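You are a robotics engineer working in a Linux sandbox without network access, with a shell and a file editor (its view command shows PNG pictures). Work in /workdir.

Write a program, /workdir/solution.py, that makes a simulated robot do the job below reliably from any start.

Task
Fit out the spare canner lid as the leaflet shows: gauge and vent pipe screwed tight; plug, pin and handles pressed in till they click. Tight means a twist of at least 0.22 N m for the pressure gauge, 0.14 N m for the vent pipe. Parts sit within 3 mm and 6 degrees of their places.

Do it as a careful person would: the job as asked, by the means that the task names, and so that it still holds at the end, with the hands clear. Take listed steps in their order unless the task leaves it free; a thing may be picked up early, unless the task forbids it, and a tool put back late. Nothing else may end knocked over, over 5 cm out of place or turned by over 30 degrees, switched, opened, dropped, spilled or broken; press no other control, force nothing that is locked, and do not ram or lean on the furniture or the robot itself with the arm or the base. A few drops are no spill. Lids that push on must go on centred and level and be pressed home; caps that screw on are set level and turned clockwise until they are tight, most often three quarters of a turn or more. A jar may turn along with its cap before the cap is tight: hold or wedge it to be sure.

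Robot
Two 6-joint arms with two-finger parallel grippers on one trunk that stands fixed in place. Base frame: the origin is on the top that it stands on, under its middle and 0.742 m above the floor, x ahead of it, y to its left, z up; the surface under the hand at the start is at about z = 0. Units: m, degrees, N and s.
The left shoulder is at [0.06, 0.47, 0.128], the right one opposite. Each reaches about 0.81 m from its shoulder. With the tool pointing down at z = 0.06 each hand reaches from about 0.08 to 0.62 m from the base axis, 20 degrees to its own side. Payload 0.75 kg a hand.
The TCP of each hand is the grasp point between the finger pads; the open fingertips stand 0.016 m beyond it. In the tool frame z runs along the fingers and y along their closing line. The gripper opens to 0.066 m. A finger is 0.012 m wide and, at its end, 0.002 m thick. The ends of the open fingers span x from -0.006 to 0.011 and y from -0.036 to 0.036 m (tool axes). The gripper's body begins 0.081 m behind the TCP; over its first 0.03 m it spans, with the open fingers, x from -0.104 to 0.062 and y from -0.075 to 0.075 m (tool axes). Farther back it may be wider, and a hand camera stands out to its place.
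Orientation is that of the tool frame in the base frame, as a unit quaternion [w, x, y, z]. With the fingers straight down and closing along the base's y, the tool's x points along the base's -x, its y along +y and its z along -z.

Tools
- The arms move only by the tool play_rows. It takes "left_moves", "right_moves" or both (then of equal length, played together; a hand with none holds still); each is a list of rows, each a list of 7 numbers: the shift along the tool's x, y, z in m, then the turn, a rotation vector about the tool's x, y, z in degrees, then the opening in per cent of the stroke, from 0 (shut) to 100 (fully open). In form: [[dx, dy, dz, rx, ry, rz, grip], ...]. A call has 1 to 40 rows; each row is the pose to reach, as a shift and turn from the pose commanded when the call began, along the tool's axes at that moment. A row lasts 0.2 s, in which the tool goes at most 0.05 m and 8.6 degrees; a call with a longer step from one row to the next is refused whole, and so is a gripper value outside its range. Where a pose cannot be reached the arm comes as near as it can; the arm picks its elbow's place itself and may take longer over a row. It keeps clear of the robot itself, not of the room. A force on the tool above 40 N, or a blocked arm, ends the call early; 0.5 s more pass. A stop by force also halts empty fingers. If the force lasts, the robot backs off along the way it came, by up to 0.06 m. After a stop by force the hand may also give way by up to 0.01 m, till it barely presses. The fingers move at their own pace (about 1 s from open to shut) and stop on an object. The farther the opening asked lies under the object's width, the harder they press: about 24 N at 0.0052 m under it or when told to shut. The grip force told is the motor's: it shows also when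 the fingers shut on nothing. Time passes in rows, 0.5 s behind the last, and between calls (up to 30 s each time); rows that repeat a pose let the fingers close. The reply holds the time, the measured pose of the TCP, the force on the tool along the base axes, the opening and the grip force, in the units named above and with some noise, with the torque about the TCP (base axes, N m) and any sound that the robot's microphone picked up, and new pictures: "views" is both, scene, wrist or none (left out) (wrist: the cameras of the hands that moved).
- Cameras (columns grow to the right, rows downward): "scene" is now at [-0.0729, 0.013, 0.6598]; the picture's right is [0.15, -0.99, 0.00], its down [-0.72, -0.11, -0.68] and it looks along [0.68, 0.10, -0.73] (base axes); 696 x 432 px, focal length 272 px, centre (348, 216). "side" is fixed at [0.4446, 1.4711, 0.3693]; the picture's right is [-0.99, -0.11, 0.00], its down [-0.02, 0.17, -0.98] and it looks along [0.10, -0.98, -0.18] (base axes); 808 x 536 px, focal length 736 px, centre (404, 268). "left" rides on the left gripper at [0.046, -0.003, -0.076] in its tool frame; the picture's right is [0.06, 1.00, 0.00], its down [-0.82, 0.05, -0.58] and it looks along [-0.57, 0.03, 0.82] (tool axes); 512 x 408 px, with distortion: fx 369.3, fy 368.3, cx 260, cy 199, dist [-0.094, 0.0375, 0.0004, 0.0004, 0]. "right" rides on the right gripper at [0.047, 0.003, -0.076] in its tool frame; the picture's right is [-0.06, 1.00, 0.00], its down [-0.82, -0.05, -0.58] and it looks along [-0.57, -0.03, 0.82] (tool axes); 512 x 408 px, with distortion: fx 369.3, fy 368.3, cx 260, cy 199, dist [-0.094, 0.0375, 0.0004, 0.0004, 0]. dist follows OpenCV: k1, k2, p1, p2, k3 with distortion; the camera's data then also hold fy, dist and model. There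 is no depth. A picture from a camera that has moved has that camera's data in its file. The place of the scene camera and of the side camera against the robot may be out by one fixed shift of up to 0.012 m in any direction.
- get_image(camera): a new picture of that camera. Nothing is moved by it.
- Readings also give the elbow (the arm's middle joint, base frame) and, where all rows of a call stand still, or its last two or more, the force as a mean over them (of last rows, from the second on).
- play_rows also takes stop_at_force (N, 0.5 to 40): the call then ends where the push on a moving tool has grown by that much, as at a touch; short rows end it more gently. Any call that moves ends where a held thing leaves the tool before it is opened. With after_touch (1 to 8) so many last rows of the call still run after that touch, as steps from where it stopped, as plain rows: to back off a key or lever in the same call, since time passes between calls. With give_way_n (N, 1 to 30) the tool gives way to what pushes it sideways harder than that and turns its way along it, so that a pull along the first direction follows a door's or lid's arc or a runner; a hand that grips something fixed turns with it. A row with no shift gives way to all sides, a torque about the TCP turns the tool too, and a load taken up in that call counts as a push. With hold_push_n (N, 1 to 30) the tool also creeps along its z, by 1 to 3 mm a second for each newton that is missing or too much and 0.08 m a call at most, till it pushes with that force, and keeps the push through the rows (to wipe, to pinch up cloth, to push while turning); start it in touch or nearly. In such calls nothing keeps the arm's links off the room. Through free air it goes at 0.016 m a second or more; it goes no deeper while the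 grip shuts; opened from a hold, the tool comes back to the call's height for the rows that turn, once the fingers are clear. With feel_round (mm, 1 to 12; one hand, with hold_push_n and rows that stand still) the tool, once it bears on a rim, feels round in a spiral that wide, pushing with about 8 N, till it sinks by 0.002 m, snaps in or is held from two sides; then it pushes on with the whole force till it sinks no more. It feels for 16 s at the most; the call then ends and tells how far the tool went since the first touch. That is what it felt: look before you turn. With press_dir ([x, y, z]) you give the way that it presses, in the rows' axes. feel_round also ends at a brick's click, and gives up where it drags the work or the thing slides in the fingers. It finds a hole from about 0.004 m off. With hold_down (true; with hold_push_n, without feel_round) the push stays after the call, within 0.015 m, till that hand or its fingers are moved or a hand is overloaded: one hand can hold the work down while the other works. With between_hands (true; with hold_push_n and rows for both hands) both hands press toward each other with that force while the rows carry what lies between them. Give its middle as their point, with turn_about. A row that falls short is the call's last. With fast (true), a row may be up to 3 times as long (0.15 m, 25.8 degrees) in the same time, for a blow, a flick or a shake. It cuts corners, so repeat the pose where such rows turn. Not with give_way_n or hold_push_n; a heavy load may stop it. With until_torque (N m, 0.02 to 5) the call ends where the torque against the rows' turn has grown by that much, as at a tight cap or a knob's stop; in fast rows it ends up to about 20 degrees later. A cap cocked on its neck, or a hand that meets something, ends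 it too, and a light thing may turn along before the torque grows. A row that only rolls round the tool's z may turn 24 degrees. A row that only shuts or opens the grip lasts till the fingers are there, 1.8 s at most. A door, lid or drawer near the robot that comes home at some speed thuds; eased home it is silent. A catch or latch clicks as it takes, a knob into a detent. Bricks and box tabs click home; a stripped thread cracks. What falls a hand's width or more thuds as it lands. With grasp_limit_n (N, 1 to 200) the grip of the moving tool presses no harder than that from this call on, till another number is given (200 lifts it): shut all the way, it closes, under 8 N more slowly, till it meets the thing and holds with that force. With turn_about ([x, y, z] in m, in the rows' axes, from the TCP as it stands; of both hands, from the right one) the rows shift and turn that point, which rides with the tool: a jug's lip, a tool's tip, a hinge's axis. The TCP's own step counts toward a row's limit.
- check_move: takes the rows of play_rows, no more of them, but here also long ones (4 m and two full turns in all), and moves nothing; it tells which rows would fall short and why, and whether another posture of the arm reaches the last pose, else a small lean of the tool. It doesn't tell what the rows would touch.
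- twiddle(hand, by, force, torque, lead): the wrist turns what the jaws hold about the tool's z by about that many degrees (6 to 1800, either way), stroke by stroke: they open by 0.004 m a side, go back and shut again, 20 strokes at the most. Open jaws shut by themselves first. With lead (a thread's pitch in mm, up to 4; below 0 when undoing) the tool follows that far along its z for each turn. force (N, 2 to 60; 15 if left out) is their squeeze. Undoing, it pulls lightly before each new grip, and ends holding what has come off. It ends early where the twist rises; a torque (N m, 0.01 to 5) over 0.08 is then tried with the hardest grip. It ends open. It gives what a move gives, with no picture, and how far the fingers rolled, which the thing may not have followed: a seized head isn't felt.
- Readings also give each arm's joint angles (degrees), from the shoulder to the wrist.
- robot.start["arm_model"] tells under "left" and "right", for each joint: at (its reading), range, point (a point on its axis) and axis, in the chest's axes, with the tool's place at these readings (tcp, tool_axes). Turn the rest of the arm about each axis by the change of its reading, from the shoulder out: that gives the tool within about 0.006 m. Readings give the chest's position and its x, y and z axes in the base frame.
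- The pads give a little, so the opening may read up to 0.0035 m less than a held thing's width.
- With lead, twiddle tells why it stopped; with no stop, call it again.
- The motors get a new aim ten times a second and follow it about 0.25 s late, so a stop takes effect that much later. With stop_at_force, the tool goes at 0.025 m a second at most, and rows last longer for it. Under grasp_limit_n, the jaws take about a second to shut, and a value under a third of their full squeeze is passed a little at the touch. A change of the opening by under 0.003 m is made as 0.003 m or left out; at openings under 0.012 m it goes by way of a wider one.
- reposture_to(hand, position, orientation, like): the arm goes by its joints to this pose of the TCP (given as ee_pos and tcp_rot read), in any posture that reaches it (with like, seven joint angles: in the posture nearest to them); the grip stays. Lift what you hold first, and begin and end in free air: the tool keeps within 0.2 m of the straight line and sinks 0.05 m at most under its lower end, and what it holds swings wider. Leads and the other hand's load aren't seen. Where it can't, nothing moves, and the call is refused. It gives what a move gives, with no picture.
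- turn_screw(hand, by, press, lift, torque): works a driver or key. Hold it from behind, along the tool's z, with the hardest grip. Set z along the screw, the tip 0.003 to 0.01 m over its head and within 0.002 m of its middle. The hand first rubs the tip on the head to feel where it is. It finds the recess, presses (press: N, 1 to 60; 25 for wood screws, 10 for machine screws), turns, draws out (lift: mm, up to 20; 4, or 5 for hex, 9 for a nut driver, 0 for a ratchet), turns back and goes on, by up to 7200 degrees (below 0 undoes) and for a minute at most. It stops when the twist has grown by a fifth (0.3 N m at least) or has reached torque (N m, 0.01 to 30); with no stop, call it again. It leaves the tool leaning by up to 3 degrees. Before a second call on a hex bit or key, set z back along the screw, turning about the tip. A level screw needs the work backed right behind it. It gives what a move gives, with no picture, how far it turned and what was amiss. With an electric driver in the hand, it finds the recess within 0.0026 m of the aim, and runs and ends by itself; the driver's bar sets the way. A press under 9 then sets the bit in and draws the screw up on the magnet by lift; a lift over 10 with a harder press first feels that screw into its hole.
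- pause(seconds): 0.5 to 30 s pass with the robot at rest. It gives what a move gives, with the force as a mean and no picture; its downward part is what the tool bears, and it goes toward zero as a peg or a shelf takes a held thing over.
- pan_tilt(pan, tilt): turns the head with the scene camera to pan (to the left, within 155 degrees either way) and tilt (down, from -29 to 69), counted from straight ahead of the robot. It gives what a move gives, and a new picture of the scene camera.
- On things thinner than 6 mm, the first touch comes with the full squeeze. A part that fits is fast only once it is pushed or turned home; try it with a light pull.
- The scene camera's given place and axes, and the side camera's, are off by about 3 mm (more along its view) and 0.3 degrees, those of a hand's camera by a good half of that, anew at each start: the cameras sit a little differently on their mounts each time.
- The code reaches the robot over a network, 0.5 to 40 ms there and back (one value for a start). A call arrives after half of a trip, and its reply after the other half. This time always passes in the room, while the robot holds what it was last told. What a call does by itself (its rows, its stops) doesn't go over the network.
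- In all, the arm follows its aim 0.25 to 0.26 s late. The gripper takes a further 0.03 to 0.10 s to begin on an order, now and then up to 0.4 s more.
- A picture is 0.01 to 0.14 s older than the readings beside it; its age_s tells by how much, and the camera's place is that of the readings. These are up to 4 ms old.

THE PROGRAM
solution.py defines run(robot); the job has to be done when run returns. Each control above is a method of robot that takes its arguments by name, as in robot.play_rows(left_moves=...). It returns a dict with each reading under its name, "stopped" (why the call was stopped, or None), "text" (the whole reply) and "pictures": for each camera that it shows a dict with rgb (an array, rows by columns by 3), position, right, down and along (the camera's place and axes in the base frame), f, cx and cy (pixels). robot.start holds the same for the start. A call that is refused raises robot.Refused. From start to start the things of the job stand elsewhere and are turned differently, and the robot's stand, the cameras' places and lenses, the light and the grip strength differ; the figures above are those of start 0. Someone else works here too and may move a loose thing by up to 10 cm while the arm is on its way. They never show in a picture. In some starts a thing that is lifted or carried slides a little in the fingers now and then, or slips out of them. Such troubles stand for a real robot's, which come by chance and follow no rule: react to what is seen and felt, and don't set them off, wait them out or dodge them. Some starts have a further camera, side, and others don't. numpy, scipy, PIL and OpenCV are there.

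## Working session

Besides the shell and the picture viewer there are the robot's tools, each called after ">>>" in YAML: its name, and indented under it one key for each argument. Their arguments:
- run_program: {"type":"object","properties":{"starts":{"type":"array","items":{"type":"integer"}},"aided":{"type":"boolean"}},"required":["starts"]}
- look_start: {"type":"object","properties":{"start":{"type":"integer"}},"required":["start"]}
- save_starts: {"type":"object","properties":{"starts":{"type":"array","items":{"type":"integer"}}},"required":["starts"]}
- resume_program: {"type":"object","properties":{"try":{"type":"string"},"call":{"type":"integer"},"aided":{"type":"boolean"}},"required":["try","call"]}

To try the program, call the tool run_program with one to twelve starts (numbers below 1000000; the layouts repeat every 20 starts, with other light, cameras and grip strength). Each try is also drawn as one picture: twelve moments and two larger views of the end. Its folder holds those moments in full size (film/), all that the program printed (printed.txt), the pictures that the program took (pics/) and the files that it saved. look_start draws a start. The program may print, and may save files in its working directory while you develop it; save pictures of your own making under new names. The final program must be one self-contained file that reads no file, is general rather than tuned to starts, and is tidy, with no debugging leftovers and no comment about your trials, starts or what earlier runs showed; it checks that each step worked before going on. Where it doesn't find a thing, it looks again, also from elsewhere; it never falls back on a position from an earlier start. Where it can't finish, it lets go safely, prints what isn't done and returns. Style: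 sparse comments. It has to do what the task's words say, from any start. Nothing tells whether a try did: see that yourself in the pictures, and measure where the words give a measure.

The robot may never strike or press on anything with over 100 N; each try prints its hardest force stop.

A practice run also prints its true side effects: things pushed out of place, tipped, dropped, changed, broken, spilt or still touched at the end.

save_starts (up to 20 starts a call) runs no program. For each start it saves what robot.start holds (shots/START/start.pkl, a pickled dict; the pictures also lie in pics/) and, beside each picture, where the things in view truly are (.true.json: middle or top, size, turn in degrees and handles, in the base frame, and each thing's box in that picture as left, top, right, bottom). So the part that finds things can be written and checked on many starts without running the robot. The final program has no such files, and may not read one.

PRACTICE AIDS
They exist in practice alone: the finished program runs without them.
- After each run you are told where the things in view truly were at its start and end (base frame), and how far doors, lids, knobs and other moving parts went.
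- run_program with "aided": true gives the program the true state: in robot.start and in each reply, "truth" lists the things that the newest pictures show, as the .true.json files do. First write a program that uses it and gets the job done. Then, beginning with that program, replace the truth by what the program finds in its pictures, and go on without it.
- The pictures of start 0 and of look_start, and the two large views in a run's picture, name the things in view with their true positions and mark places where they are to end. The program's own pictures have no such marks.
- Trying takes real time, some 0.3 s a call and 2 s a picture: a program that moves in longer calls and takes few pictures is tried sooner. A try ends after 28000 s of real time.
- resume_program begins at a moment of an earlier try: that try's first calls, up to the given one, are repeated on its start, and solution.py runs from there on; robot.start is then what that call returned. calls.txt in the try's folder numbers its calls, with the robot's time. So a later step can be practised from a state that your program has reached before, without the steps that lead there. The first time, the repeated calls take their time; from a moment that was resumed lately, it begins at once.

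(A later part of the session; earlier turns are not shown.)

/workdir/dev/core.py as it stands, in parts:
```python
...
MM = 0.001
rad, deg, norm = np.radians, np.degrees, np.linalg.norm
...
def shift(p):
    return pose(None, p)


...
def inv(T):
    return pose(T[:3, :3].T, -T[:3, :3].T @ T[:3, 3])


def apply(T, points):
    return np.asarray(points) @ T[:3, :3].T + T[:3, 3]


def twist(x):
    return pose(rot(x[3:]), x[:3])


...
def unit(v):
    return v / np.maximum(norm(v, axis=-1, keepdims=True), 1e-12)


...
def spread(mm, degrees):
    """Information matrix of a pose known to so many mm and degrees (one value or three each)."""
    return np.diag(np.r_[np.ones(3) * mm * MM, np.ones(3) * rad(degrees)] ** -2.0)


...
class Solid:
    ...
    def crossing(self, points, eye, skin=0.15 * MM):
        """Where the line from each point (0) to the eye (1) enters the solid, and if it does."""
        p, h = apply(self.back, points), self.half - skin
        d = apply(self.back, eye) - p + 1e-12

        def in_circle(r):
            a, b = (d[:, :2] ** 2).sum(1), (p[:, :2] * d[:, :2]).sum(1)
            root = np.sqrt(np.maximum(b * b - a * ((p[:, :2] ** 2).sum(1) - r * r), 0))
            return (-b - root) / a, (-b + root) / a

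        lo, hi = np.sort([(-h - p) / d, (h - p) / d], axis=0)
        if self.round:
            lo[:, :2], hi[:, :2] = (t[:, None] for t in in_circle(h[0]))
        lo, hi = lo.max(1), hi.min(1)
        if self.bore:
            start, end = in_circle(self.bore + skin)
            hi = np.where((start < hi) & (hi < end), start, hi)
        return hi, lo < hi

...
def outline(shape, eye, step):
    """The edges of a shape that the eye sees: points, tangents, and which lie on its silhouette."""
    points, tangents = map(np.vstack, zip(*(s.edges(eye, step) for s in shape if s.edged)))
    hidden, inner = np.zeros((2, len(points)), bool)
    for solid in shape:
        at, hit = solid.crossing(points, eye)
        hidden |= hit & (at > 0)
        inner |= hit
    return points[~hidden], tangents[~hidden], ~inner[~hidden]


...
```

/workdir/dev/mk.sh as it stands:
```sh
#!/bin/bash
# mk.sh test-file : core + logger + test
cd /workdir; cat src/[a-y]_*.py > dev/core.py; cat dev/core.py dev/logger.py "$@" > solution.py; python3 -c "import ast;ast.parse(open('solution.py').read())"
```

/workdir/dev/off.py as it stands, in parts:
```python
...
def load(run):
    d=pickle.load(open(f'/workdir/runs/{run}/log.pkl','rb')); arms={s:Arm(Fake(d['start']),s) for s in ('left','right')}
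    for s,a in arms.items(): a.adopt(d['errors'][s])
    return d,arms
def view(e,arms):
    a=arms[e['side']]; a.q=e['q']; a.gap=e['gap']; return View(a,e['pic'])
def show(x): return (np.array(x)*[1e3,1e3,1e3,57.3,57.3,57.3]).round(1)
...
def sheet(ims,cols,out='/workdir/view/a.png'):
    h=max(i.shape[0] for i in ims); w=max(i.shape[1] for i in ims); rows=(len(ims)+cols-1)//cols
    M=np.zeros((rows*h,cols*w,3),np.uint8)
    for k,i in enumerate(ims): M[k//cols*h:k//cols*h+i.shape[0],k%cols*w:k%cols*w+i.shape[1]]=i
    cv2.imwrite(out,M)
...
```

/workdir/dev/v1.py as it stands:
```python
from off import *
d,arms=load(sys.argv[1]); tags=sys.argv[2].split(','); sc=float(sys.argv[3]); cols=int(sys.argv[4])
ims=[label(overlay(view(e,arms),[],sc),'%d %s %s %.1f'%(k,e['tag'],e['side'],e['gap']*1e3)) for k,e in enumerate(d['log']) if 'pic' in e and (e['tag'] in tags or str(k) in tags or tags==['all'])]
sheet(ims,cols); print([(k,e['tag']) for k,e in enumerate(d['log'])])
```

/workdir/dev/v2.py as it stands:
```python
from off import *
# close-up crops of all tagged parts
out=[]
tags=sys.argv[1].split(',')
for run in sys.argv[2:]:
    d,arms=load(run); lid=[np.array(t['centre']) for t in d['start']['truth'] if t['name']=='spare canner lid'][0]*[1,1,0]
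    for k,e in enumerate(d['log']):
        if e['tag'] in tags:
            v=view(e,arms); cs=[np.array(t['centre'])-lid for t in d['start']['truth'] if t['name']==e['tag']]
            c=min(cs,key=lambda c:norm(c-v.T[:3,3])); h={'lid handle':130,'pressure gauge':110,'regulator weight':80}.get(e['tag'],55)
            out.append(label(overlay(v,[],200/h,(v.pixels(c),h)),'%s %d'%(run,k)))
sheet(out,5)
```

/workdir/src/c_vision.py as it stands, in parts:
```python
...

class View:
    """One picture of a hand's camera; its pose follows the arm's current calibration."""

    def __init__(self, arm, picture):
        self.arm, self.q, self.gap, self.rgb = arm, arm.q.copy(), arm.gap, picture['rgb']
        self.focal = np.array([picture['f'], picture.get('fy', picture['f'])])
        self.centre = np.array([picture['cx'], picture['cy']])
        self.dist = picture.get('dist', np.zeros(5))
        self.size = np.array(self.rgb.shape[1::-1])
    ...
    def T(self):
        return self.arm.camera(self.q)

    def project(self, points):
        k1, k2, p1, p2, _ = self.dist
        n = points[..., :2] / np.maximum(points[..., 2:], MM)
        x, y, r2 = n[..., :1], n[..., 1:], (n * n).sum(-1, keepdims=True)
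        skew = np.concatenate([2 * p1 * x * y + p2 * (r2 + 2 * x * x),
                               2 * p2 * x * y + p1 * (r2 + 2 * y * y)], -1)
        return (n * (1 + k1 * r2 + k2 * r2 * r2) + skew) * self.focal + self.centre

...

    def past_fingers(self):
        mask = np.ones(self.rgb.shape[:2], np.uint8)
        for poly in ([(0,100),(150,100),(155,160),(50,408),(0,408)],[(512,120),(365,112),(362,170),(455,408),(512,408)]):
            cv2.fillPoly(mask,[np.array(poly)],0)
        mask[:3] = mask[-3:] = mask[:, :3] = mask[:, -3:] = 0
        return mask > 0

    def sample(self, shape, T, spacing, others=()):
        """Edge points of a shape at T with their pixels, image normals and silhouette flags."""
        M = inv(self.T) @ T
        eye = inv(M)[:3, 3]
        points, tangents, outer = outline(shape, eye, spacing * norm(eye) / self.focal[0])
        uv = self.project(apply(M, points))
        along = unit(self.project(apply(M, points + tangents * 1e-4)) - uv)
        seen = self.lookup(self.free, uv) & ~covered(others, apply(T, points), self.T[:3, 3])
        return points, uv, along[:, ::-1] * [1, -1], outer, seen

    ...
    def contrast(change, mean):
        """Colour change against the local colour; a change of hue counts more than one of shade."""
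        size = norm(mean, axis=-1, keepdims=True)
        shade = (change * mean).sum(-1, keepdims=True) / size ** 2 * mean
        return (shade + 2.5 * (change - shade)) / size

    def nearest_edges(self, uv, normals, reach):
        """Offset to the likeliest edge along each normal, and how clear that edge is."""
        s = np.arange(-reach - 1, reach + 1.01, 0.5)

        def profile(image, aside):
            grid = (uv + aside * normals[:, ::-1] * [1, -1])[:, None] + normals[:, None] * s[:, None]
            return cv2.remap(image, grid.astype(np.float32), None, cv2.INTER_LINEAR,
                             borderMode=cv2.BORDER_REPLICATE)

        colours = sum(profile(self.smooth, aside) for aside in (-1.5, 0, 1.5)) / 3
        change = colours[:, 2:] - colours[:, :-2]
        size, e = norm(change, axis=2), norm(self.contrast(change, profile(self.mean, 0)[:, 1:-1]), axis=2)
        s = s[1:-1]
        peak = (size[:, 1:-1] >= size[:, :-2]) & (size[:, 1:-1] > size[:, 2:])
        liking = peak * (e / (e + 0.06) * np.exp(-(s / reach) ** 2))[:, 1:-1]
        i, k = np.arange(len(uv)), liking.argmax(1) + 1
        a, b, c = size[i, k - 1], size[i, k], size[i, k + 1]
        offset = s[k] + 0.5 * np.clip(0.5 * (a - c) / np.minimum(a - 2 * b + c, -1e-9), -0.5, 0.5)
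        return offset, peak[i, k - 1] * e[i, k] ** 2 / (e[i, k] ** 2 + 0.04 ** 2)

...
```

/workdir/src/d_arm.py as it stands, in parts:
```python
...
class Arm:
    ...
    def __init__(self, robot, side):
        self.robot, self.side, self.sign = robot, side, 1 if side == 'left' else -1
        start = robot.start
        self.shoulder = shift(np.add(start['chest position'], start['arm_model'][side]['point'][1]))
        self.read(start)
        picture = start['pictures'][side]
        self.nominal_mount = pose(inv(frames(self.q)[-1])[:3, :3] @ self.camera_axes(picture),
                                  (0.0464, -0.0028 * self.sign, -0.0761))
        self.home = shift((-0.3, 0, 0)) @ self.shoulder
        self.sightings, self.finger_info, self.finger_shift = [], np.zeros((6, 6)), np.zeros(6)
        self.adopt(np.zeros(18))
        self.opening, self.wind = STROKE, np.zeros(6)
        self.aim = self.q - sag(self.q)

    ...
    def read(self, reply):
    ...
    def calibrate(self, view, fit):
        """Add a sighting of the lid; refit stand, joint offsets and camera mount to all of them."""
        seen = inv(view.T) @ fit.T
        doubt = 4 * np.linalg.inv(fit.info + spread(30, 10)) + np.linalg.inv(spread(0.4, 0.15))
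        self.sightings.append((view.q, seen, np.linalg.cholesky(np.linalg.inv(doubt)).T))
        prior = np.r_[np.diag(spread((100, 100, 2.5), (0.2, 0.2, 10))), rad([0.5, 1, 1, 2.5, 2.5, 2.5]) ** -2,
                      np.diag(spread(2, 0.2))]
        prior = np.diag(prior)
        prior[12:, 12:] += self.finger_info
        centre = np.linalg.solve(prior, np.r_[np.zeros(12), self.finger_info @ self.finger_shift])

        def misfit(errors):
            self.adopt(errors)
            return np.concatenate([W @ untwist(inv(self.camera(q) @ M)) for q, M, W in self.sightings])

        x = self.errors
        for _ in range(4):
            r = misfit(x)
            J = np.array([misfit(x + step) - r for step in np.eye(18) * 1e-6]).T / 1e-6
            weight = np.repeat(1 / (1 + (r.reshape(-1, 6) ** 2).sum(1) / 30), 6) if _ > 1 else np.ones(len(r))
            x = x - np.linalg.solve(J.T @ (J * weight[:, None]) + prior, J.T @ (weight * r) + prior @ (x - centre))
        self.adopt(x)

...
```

View /workdir/view/a.png

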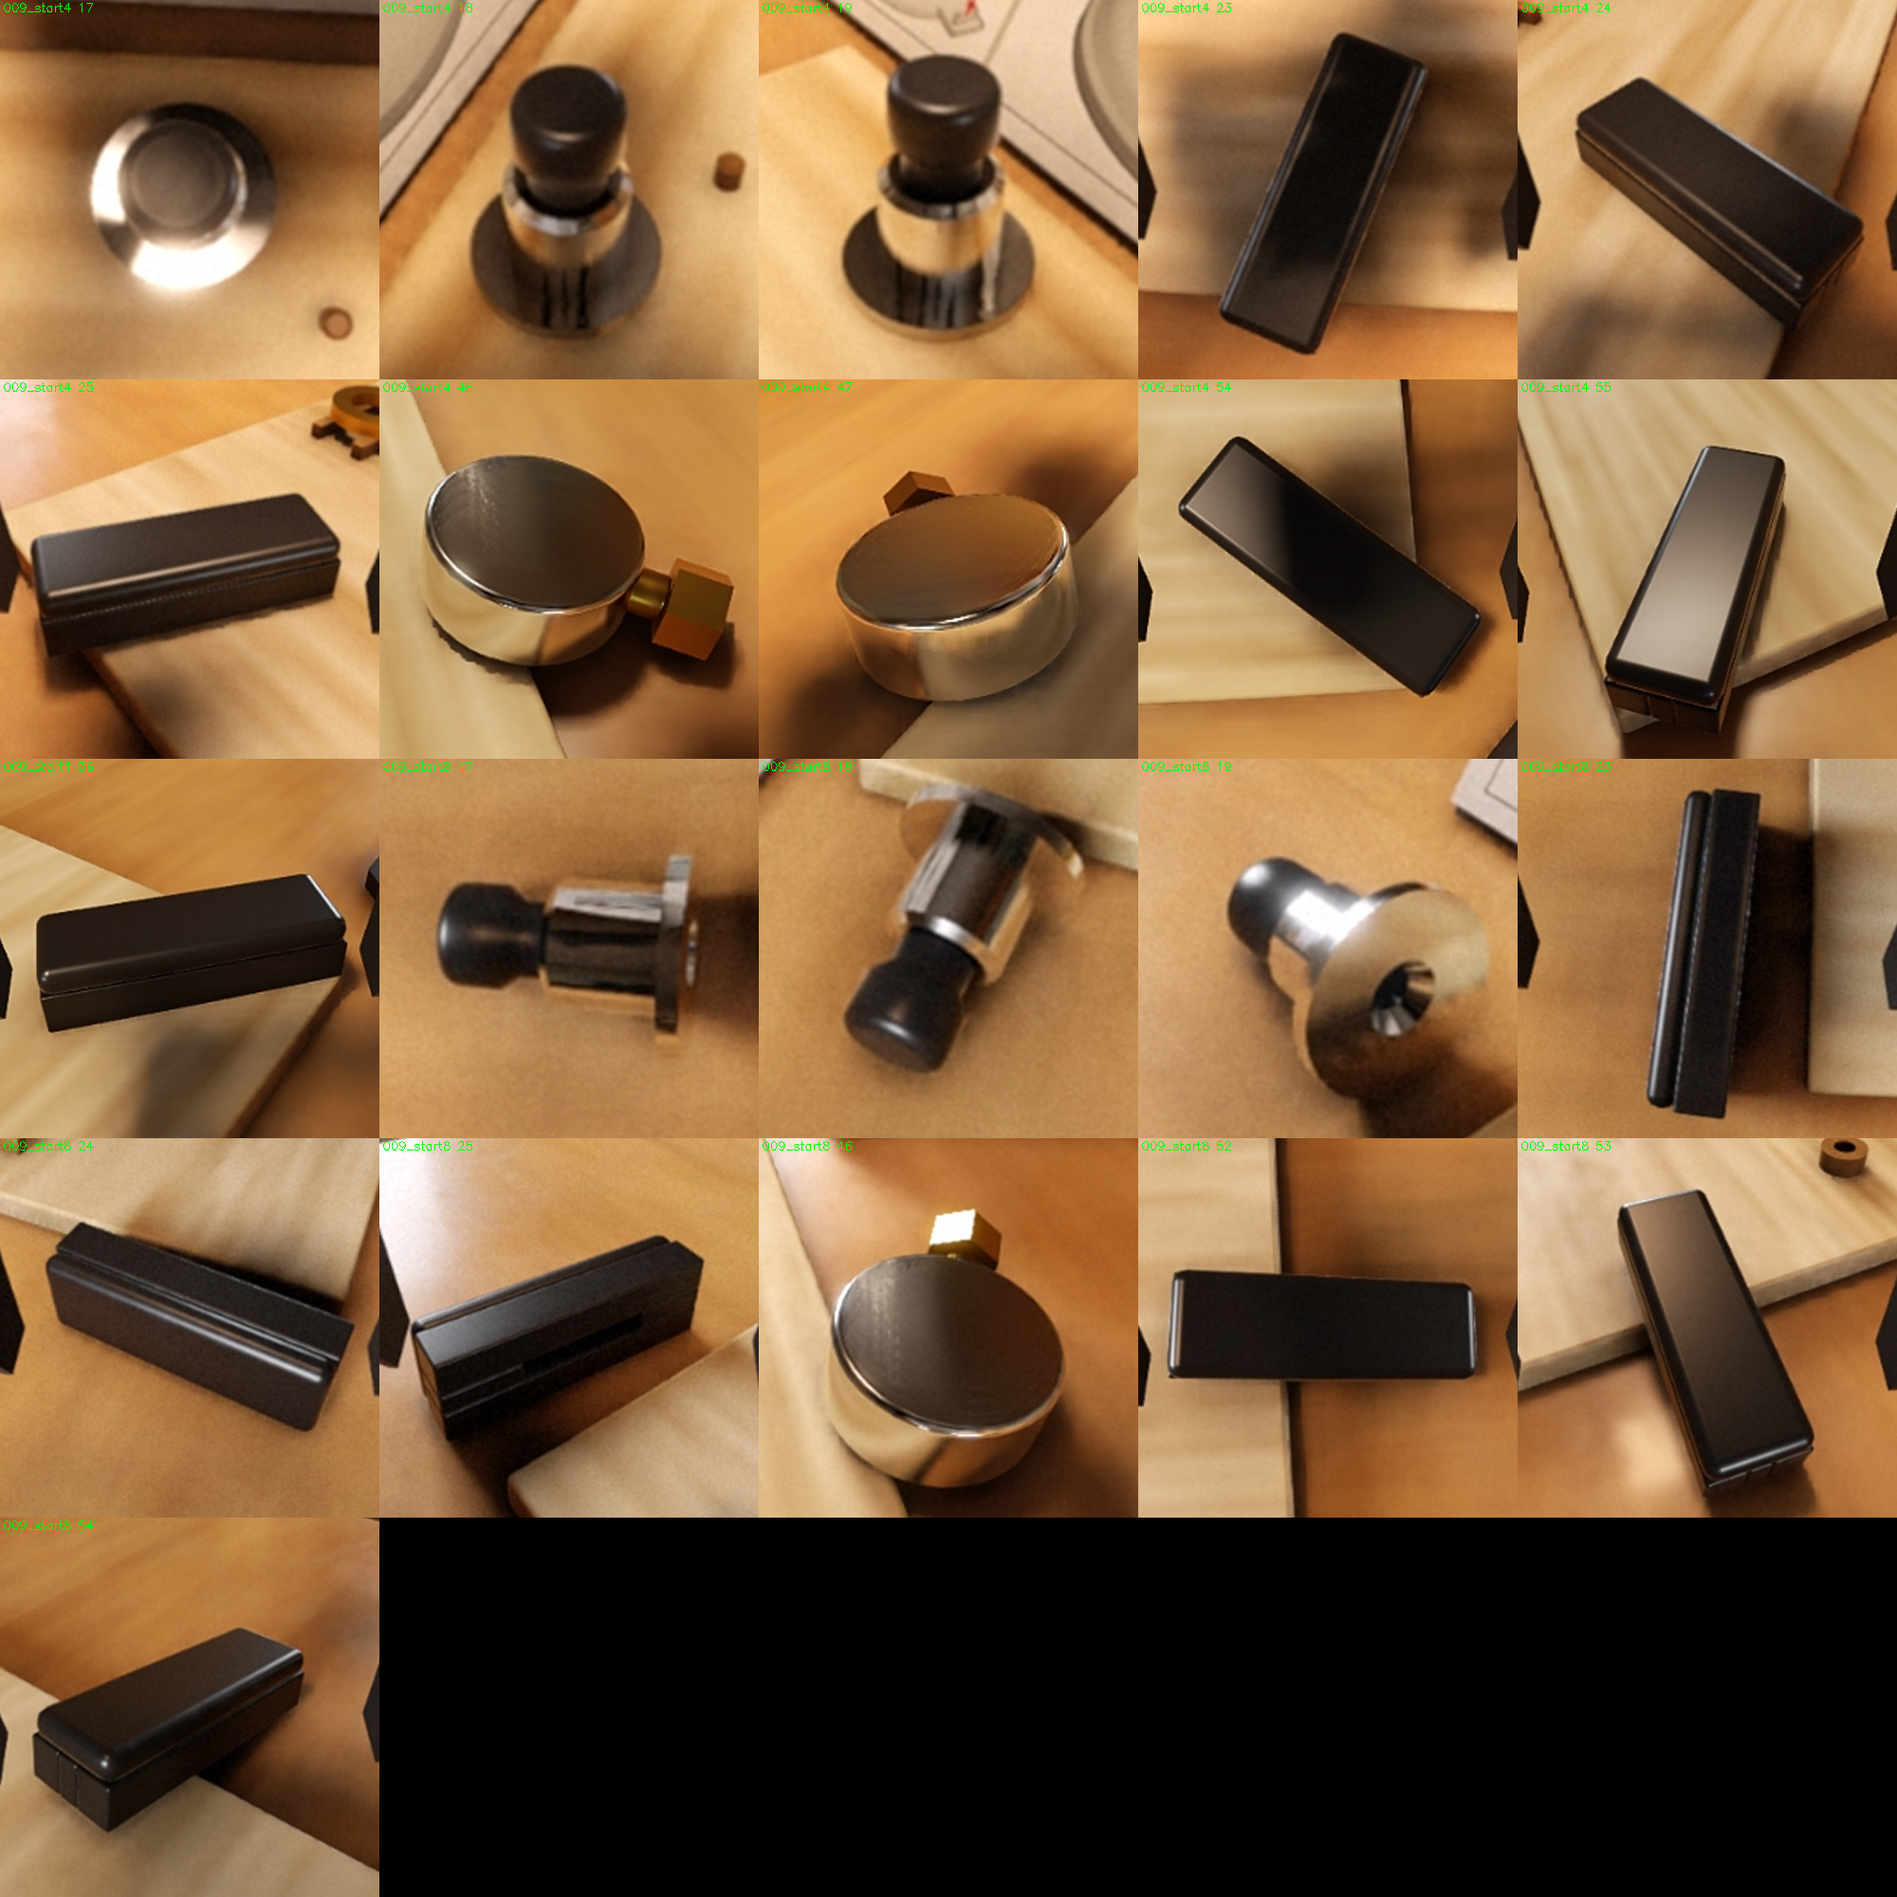

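```bash
cd /workdir && python3 dev/v2.py "vent pipe,safety plug,lock pin,gauge washer" 009_start4 009_start8; python3 -c "
import cv2;a=cv2.imread('view/a.png');cv2.imwrite('view/a.png',cv2.resize(a,None,fx=.75,fy=.75,interpolation=cv2.INTER_AREA))"; python3 dev/v1.py 009_start8 far 1 3 >/dev/null; cp view/a.png view/b.png;  python3 dev/v2.py "vent pipe,safety plug,lock pin,gauge washer" 009_start4 009_start8; python3 -c "
import cv2;a=cv2.imread('view/a.png');cv2.imwrite('view/a.png',cv2.resize(a,None,fx=.75,fy=.75,interpolation=cv2.INTER_AREA))"
```

```text
(no output)
```

View /workdir/view/a.png

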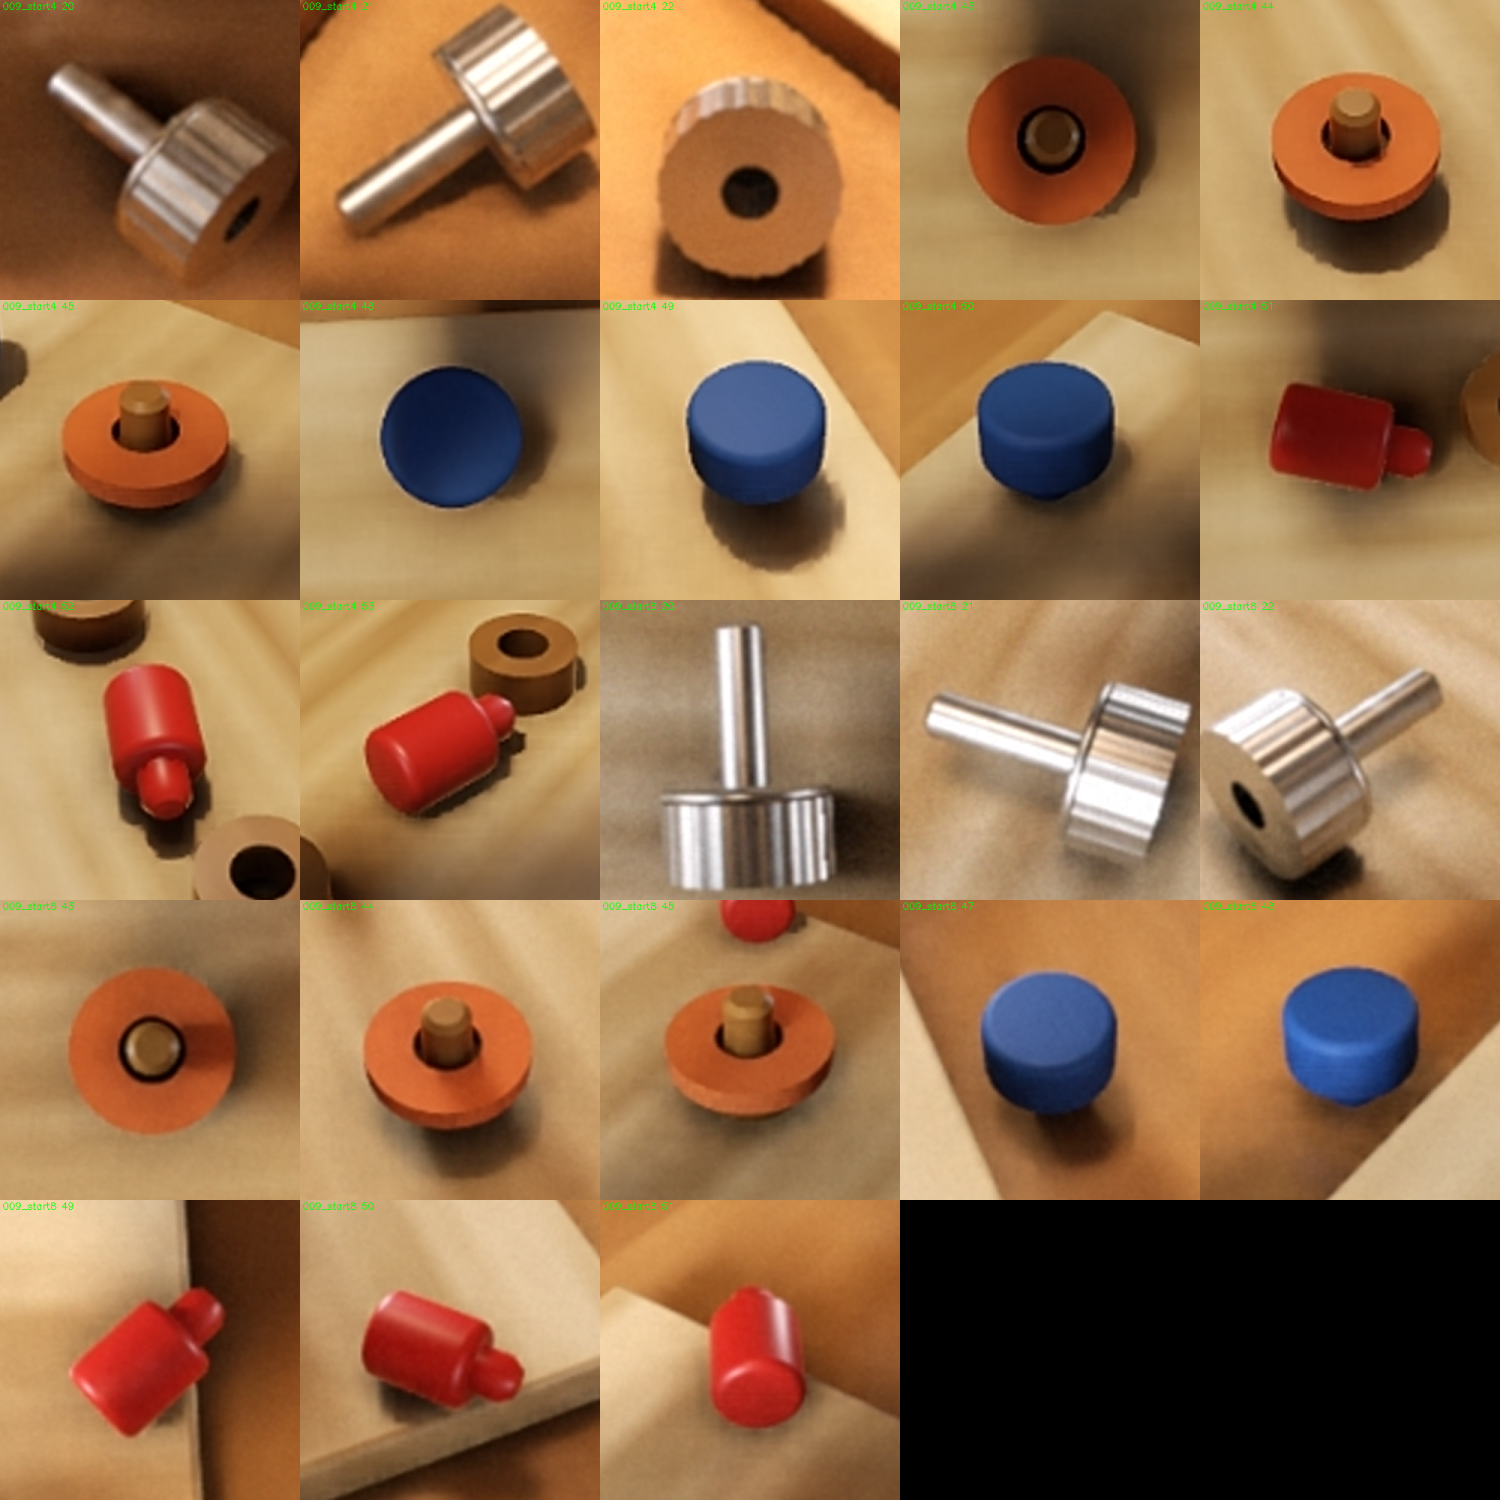

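View /workdir/view/b.png

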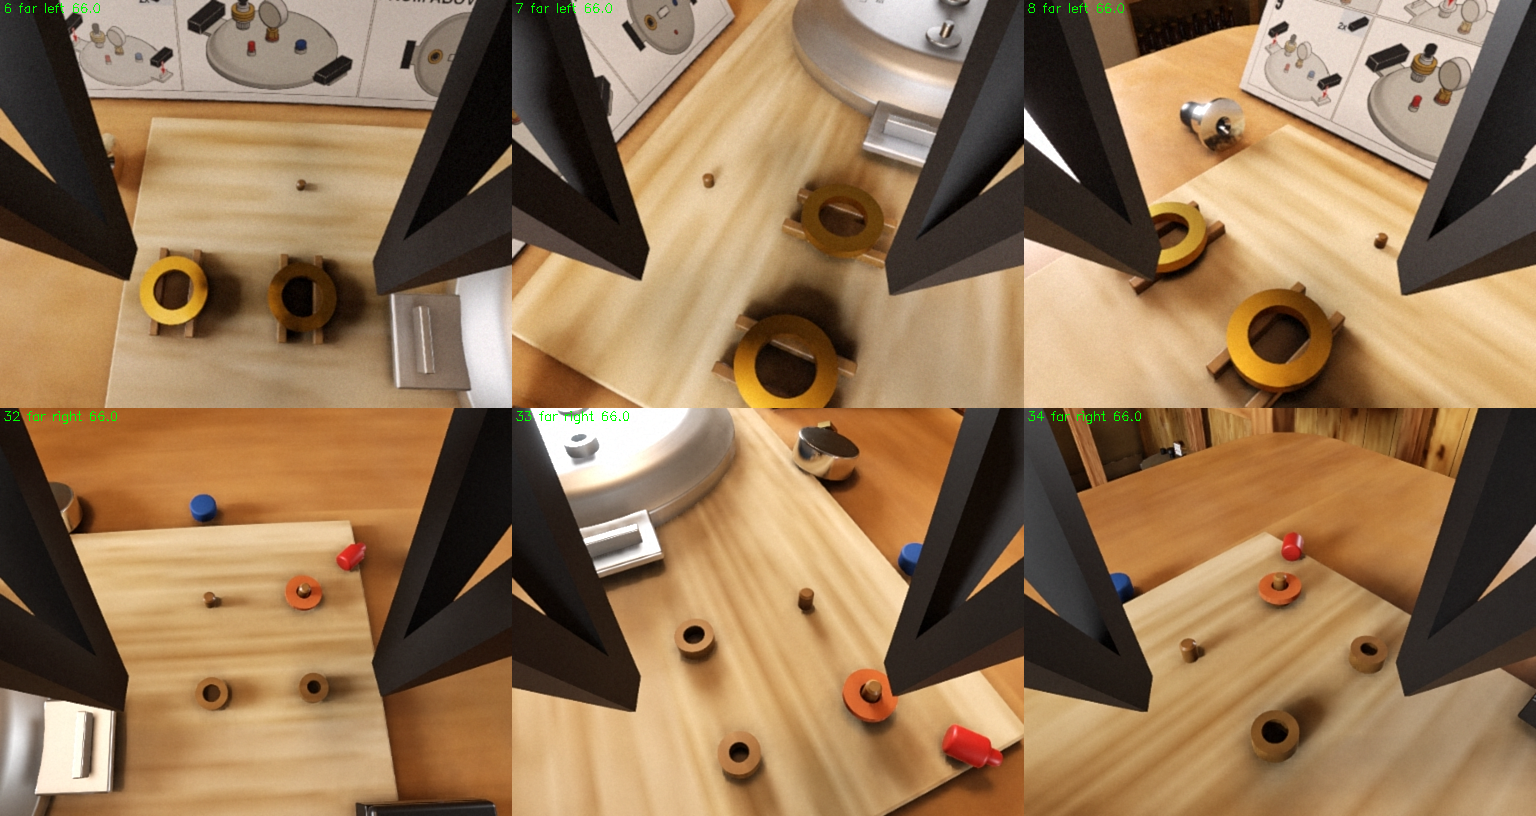

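```bash
cd /workdir && cat > src/b_shapes.py <<'E'
# ---------------------------------------------------------------- shapes

class Solid:
    """A box, or a cylinder along its own z that may have a bore; edges may be rounded off."""

    def __init__(self, T, half, cylinder, bore=0.0, fillet=0.0, drawn=(0, 1, 2)):
        self.T, self.back, self.half = T, inv(T), np.array(half, float)
        self.cylinder, self.bore, self.fillet, self.drawn = cylinder, bore, fillet, drawn

    def moved(self, T):
        return Solid(T @ self.T, self.half, self.cylinder, self.bore, self.fillet, self.drawn)

    def edges(self, eye, step):
        """Points and tangents of the sharp edges, and of the contours that the eye sees."""
        h, eye, found = self.half, apply(self.back, eye), []

        def add(points, tangents, first, second, fillet):
            tangents = np.broadcast_to(tangents, points.shape)
            if fillet:
                out = unit(np.cross(tangents, eye - points))
                a, b = (out * first).sum(1), (out * second).sum(1)
                points = points + fillet * (out * np.sign(a + b)[:, None] - first - second)
                points, tangents = points[a * b > 0], tangents[a * b > 0]
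            found.append((points, tangents))

        def line(centre, axis):
            n = max(1, round(2 * h[axis] / step))
            return centre + np.outer((np.arange(n) + 0.5) / n * 2 - 1, np.eye(3)[axis] * (h - self.fillet))

        if self.cylinder:
            for r in filter(None, (h[0], self.bore)):
                n = max(8, round(2 * np.pi * r / step))
                a = (np.arange(n) + 0.5) * 2 * np.pi / n
                out = np.c_[np.cos(a), np.sin(a), np.zeros(n)]
                for end in (-Z, Z):
                    add(r * out + end * h, out[:, [1, 0, 2]] * [-1, 1, 0], out, end, self.fillet * (r == h[0]))
            if norm(eye[:2]) > h[0]:
                for a in np.arctan2(eye[1], eye[0]) + np.arccos(h[0] / norm(eye[:2])) * np.array([-1, 1]):
                    add(line(h * [np.cos(a), np.sin(a), 0], 2), Z, X, Y, 0)
        else:
            for axis, u, v in itertools.product(self.drawn, (-1, 1), (-1, 1)):
                along, first, second = np.roll(np.diag([1.0, u, v]), axis, 1)
                add(line((first + second) * h, axis), along, first, second, self.fillet)
        points, tangents = map(np.vstack, zip(*found))
        return apply(self.T, points), tangents @ self.T[:3, :3].T

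    def crossing(self, points, eye):
        """Where the line from each point (0) to the eye (1) enters the solid, and if it does."""
        skin = 0.15 * MM + 0.3 * self.fillet
        p, h = apply(self.back, points), self.half - skin
        d = apply(self.back, eye) - p + 1e-12

        def in_circle(r):
            a, b = (d[:, :2] ** 2).sum(1), (p[:, :2] * d[:, :2]).sum(1)
            root = np.sqrt(np.maximum(b * b - a * ((p[:, :2] ** 2).sum(1) - r * r), 0))
            return (-b - root) / a, (-b + root) / a

        lo, hi = (-h * np.sign(d) - p) / d, (h * np.sign(d) - p) / d
        if self.cylinder:
            lo[:, :2], hi[:, :2] = (t[:, None] for t in in_circle(h[0]))
        lo, hi = lo.max(1), hi.min(1)
        if self.bore:
            start, end = in_circle(self.bore + skin)
            hi = np.where((start < hi) & (hi < end), start, hi)
        return hi, lo < hi

    def distance(self, points):
        p = np.abs(apply(self.back, points))
        if self.cylinder:
            d = np.stack([np.hypot(p[..., 0], p[..., 1]), p[..., 2]], -1) - self.half[1:]
        else:
            d = p - self.half
        return norm(np.maximum(d, 0), axis=-1) + np.minimum(d.max(-1), 0)


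def disc(r, z0, z1, x=0, y=0, bore=0, fillet=0, drawn=(2,)):
    half = np.array([r, r, (z1 - z0) / 2]) * MM
    return Solid(shift(np.array([x, y, (z0 + z1) / 2]) * MM), half, True, bore * MM, fillet * MM, drawn)


def block(hx, hy, z0, z1, x=0, y=0, fillet=0, drawn=(0, 1, 2)):
    half = np.array([hx, hy, (z1 - z0) / 2]) * MM
    return Solid(shift(np.array([x, y, (z0 + z1) / 2]) * MM), half, False, 0, fillet * MM, drawn)


def placed(shape, T):
    return [solid.moved(T) for solid in shape]


def covered(shape, points, eye):
    hidden = np.zeros(len(points), bool)
    for solid in shape:
        at, hit = solid.crossing(points, eye)
        hidden |= hit & (at > 0)
    return hidden


def outline(shape, eye, step):
    """The edges of a shape that the eye sees: points, tangents, and which lie on its silhouette."""
    points, tangents = map(np.vstack, zip(*(s.edges(eye, step) for s in shape if s.drawn)))
    hidden, inner = np.zeros((2, len(points)), bool)
    for solid in shape:
        at, hit = solid.crossing(points, eye)
        hidden |= hit & (at > 0)
        inner |= hit
    return points[~hidden], tangents[~hidden], ~inner[~hidden]


LID = [disc(135, 12, 26), disc(14, 53, 56.4), disc(4.2, 56.4, 71),
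       disc(13, 53, 55.3, y=72), disc(3, 55.3, 65.5, y=72),
       disc(12, 53, 61.6, y=-72, bore=5.4), disc(9, 53, 61.6, x=-72, bore=3.9)]
for sign in (1, -1):
    LID += [block(29, 28, 21, 28.2, y=148 * sign), block(19.6, 2.7, 28.2, 40.2, y=160.4 * sign)]
LID += [disc(132 - 6.5 * k, 13, 31 + 5.45 * k, drawn=()) for k in range(5)]
BOARD = [block(160, 360, 0, 12, x=10)]

E
python3 - <<'E'
p='/workdir/src/c_vision.py'; s=open(p).read()
old=s[s.index("    def past_fingers(self):"):s.index("    def sample(self")]
new='''    def finger(self, sign, mount):
        """Corners of a finger's outline in the camera's frame."""
        return apply(inv(mount), (FINGER + Y * self.gap / 2) * [1, sign, 1])

    def past_fingers(self):
        mask = np.ones(self.rgb.shape[:2], np.uint8)
        for sign in (1, -1):
            corners = self.finger(sign, self.arm.mount)
            edge = np.vstack([np.linspace(a, b, 12) for a, b in zip(corners, corners[1:])])
            edge = self.project(edge[np.abs(edge[:, 0] / edge[:, 2]) < 0.85])
            far = self.centre[0] + sign * 600
            hull = np.vstack([[(far, 900), (edge[0, 0], 900)], edge, [(far, edge[-1, 1] - 25)]])
            cv2.fillPoly(mask, [np.rint(hull).astype(np.int32)], 0)
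        mask[0] = mask[-1] = mask[:, 0] = mask[:, -1] = 0
        return cv2.erode(mask, np.ones((7, 7), np.uint8)) > 0

    def profile(self, image, uv, normals, steps):
        grid = uv[:, None] + normals[:, None] * steps[:, None]
        return cv2.remap(image, grid.astype(np.float32), None, cv2.INTER_LINEAR, borderMode=cv2.BORDER_REPLICATE)

    def mount_from_fingers(self):
        """How the camera sits against the fingers: normal equations for a twist of its mount."""
        def marks(x):
            points, tangents = [], []
            for sign in (1, -1):
                corners = self.finger(sign, twist(x) @ self.arm.nominal_mount)
                for a, b, n in zip(corners, corners[1:], (24, 7, 24)):
                    points.append(np.linspace(a, b, n)[1:-1])
                    tangents.append(np.tile((b - a) * sign, (n - 2, 1)))
            points, tangents = np.vstack(points), np.vstack(tangents)
            uv = self.project(points)
            return uv, unit(self.project(points + tangents * 1e-3) - uv)[:, ::-1] * [1, -1]

        x = np.zeros(6)
        for reach in (30, 20, 10, 5, 3, 3):
            (uv, normals), s = marks(x), np.arange(-reach, reach + 0.1, 0.5)
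            rise = np.maximum(np.diff(self.profile(self.smooth.mean(2), uv, normals, s)), 0)
            s = s[1:] - 0.25
            share = rise ** 2 * (np.abs(s - s[rise.argmax(1), None]) < 1.6)
            offset = (share * s).sum(1) / (share.sum(1) + 1e-9)
            weight = (rise.max(1) > 5) & (uv > 4).all(1) & (uv < self.size - 5).all(1)
            weight = weight / (1 + (offset / (0.3 * reach)) ** 2)
            J = np.array([((marks(x + step)[0] - uv) * normals).sum(1) for step in np.eye(6) * 1e-5]).T / 1e-5
            info = J.T @ (J * weight[:, None])
            pull = J.T @ (weight * offset) + info @ x
            x = np.linalg.solve(info + spread(2, 0.3), pull)
        return info, pull

'''
s=s.replace(old,new)
old=s[s.index("        def profile(image, aside):"):s.index("        peak = (size")]
new='''        along = normals[:, ::-1] * [1, -1]
        colours = sum(self.profile(self.smooth, uv + k * along, normals, s) for k in (-1.5, 0, 1.5)) / 3
        change, s = colours[:, 2:] - colours[:, :-2], s[1:-1]
        size = norm(change, axis=2)
        e = norm(self.contrast(change, self.profile(self.mean, uv, normals, s)), axis=2)
'''
s=s.replace("0.5)\n\n"+old,"0.5)\n"+new)
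s=s.replace("class View:","FINGER = np.array([[-22.9, 6.0, -44.4], [-1.1, -0.1, 15.2], [8.9, 0.15, 16.4], [16.9, 21.3, -27.1]]) * MM\n\n\nclass View:")
open(p,'w').write(s)
p='/workdir/src/d_arm.py'; s=open(p).read()
s=s.replace("self.finger_info, self.finger_shift = [], np.zeros((6, 6)), np.zeros(6)","self.finger_info, self.finger_pull = [], np.zeros((6, 6)), np.zeros(6)")
s=s.replace("self.finger_info @ self.finger_shift]","self.finger_pull]")
open(p,'w').write(s)
E
dev/mk.sh dev/t1.py; cat > dev/q2.py <<'E'
from off import *
ims=[]
for run in ('009_start0','009_start4','009_start8'):
    d,arms=load(run)
    for sd in arms:
        print(run,sd,show(arms[sd].errors[12:]))
        for e in d['log']:
            if e['side']==sd and (e['tag']=='cal' or e['tag']=='gap' and e['gap']>.02):
                v=view(e,arms); I,g=v.mount_from_fingers(); print('   ',e['tag'],e['gap'],show(np.linalg.solve(I+spread(2,.2),g)))
                if run[-1]=='8' and e['tag']=='gap': im=v.rgb[...,::-1].copy(); im[~v.free]=im[~v.free]//2+np.uint8([0,80,0]); ims.append(im[::-1,::-1][::2,::2])
sheet(ims,6)
E
python3 dev/q2.py
```

```text
009_start0 left [ 1.3  0.6 -2.5  0.1  0.1 -0. ]
    cal 0.066 [ 1.1  0.2 -3.5 -0.1  0.2 -0.1]
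    cal 0.066 [ 1.1  0.2 -3.5 -0.   0.1 -0.1]
    cal 0.066 [ 1.1  0.2 -3.5 -0.1  0.2 -0. ]
    cal 0.066 [ 1.1  0.2 -3.5 -0.   0.2 -0.1]
    cal 0.066 [ 1.1  0.3 -3.5 -0.1  0.1 -0. ]
    cal 0.066 [ 1.1  0.2 -3.4 -0.   0.1 -0. ]
    gap 0.066 [ 1.1  0.2 -3.5 -0.1  0.2 -0.1]
    gap 0.0559 [ 1.   0.2 -3.3 -0.1  0.2 -0.1]
    gap 0.0451 [ 1.2  0.2 -3.8 -0.1  0.1 -0. ]
    gap 0.036 [ 1.1  0.2 -3.7 -0.1  0.1 -0.1]
    gap 0.0269 [ 0.9  0.3 -3.1 -0.   0.  -0. ]
    gap 0.0211 [ 1.2  0.3 -3.9 -0.   0.1 -0.1]
009_start0 right [0. 0. 0. 0. 0. 0.]
009_start4 left [-0.8  0.5 -0.4  0.  -0.1 -0. ]
    cal 0.066 [-0.7  0.3  0.3 -0.1 -0.1 -0. ]
    cal 0.066 [-0.7  0.3  0.3 -0.1 -0.1 -0. ]
    cal 0.066 [-0.7  0.3  0.3 -0.2 -0.   0. ]
    cal 0.066 [-0.7  0.3  0.3 -0.1 -0.  -0. ]
    cal 0.066 [-0.7  0.3  0.3 -0.2 -0.   0. ]
    cal 0.066 [-0.7  0.3  0.3 -0.2 -0.1 -0. ]
    gap 0.066 [-0.7  0.3  0.3 -0.2 -0.1 -0. ]
    gap 0.0561 [-0.6  0.3  0.1 -0.2 -0.  -0. ]
    gap 0.0451 [-0.6  0.3  0.1 -0.2 -0.  -0. ]
    gap 0.0361 [-0.6  0.3 -0.  -0.2 -0.  -0. ]
    gap 0.0271 [-0.6  0.3  0.  -0.2 -0.1 -0. ]
    gap 0.0209 [-1.   0.3  1.  -0.2 -0.1 -0.1]
009_start4 right [-1.   0.1  0.9 -0.1 -0.2  0. ]
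    cal 0.066 [-0.7 -0.1  0.8 -0.  -0.   0.2]
    cal 0.066 [-0.8 -0.1  0.8 -0.  -0.1  0.2]
    cal 0.066 [-0.8 -0.   0.8 -0.  -0.1  0.2]
    cal 0.066 [-0.8 -0.1  0.7  0.  -0.1  0.2]
    cal 0.066 [-0.7 -0.   0.8 -0.  -0.1  0.2]
    cal 0.066 [-0.7 -0.1  0.8 -0.  -0.   0.2]
    gap 0.066 [-0.8 -0.1  0.8 -0.  -0.   0.2]
    gap 0.0561 [-0.7 -0.   0.6 -0.  -0.   0.2]
    gap 0.0451 [-0.6 -0.   0.5 -0.  -0.   0.2]
    gap 0.0361 [-0.6 -0.   0.3 -0.  -0.   0.2]
    gap 0.0271 [-0.5 -0.1  0.2 -0.  -0.   0.2]
    gap 0.0209 [-0.9 -0.1  1.  -0.  -0.1  0.2]
009_start8 left [0.4 0.8 0.3 0.  0.  0. ]
    cal 0.066 [ 0.5  0.6  0.2 -0.2  0.  -0.1]
    cal 0.066 [ 0.5  0.6  0.3 -0.1 -0.  -0.1]
    cal 0.066 [ 0.5  0.6  0.2 -0.2  0.  -0. ]
    cal 0.066 [ 0.5  0.6  0.3 -0.1  0.  -0. ]
    cal 0.066 [ 0.5  0.6  0.2 -0.2  0.  -0. ]
    cal 0.066 [ 0.5  0.6  0.3 -0.2  0.1 -0.1]
    gap 0.066 [ 0.5  0.6  0.3 -0.2  0.  -0.1]
    gap 0.056 [ 0.5  0.6  0.3 -0.2  0.  -0.1]
    gap 0.045 [ 0.5  0.6  0.3 -0.2  0.1 -0.1]
    gap 0.036 [ 0.5  0.6  0.2 -0.2  0.  -0.1]
    gap 0.027 [ 0.5  0.6  0.3 -0.2  0.  -0.1]
    gap 0.021 [ 0.5  0.6  0.3 -0.2 -0.  -0.1]
009_start8 right [-2.7 -0.   2.2 -0.1 -0.2 -0. ]
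    cal 0.066 [-2.7 -0.3  2.2 -0.2 -0.1  0.2]
    cal 0.066 [-2.7 -0.3  2.3 -0.1 -0.2  0.2]
    cal 0.066 [-2.7 -0.2  2.3 -0.2 -0.1  0.2]
    cal 0.066 [-2.7 -0.3  2.2 -0.1 -0.1  0.2]
    cal 0.066 [-2.7 -0.2  2.3 -0.1 -0.1  0.3]
    cal 0.066 [-2.7 -0.2  2.3 -0.2 -0.1  0.2]
    gap 0.066 [-2.7 -0.2  2.2 -0.2 -0.1  0.2]
    gap 0.056 [-2.7 -0.2  2.2 -0.2 -0.1  0.2]
    gap 0.045 [-2.7 -0.2  2.2 -0.2 -0.1  0.2]
    gap 0.036 [-2.7 -0.3  2.2 -0.2 -0.1  0.2]
    gap 0.027 [-2.6 -0.3  2.2 -0.2 -0.1  0.3]
    gap 0.021 [-2.6 -0.3  2.  -0.2 -0.1  0.2]
```

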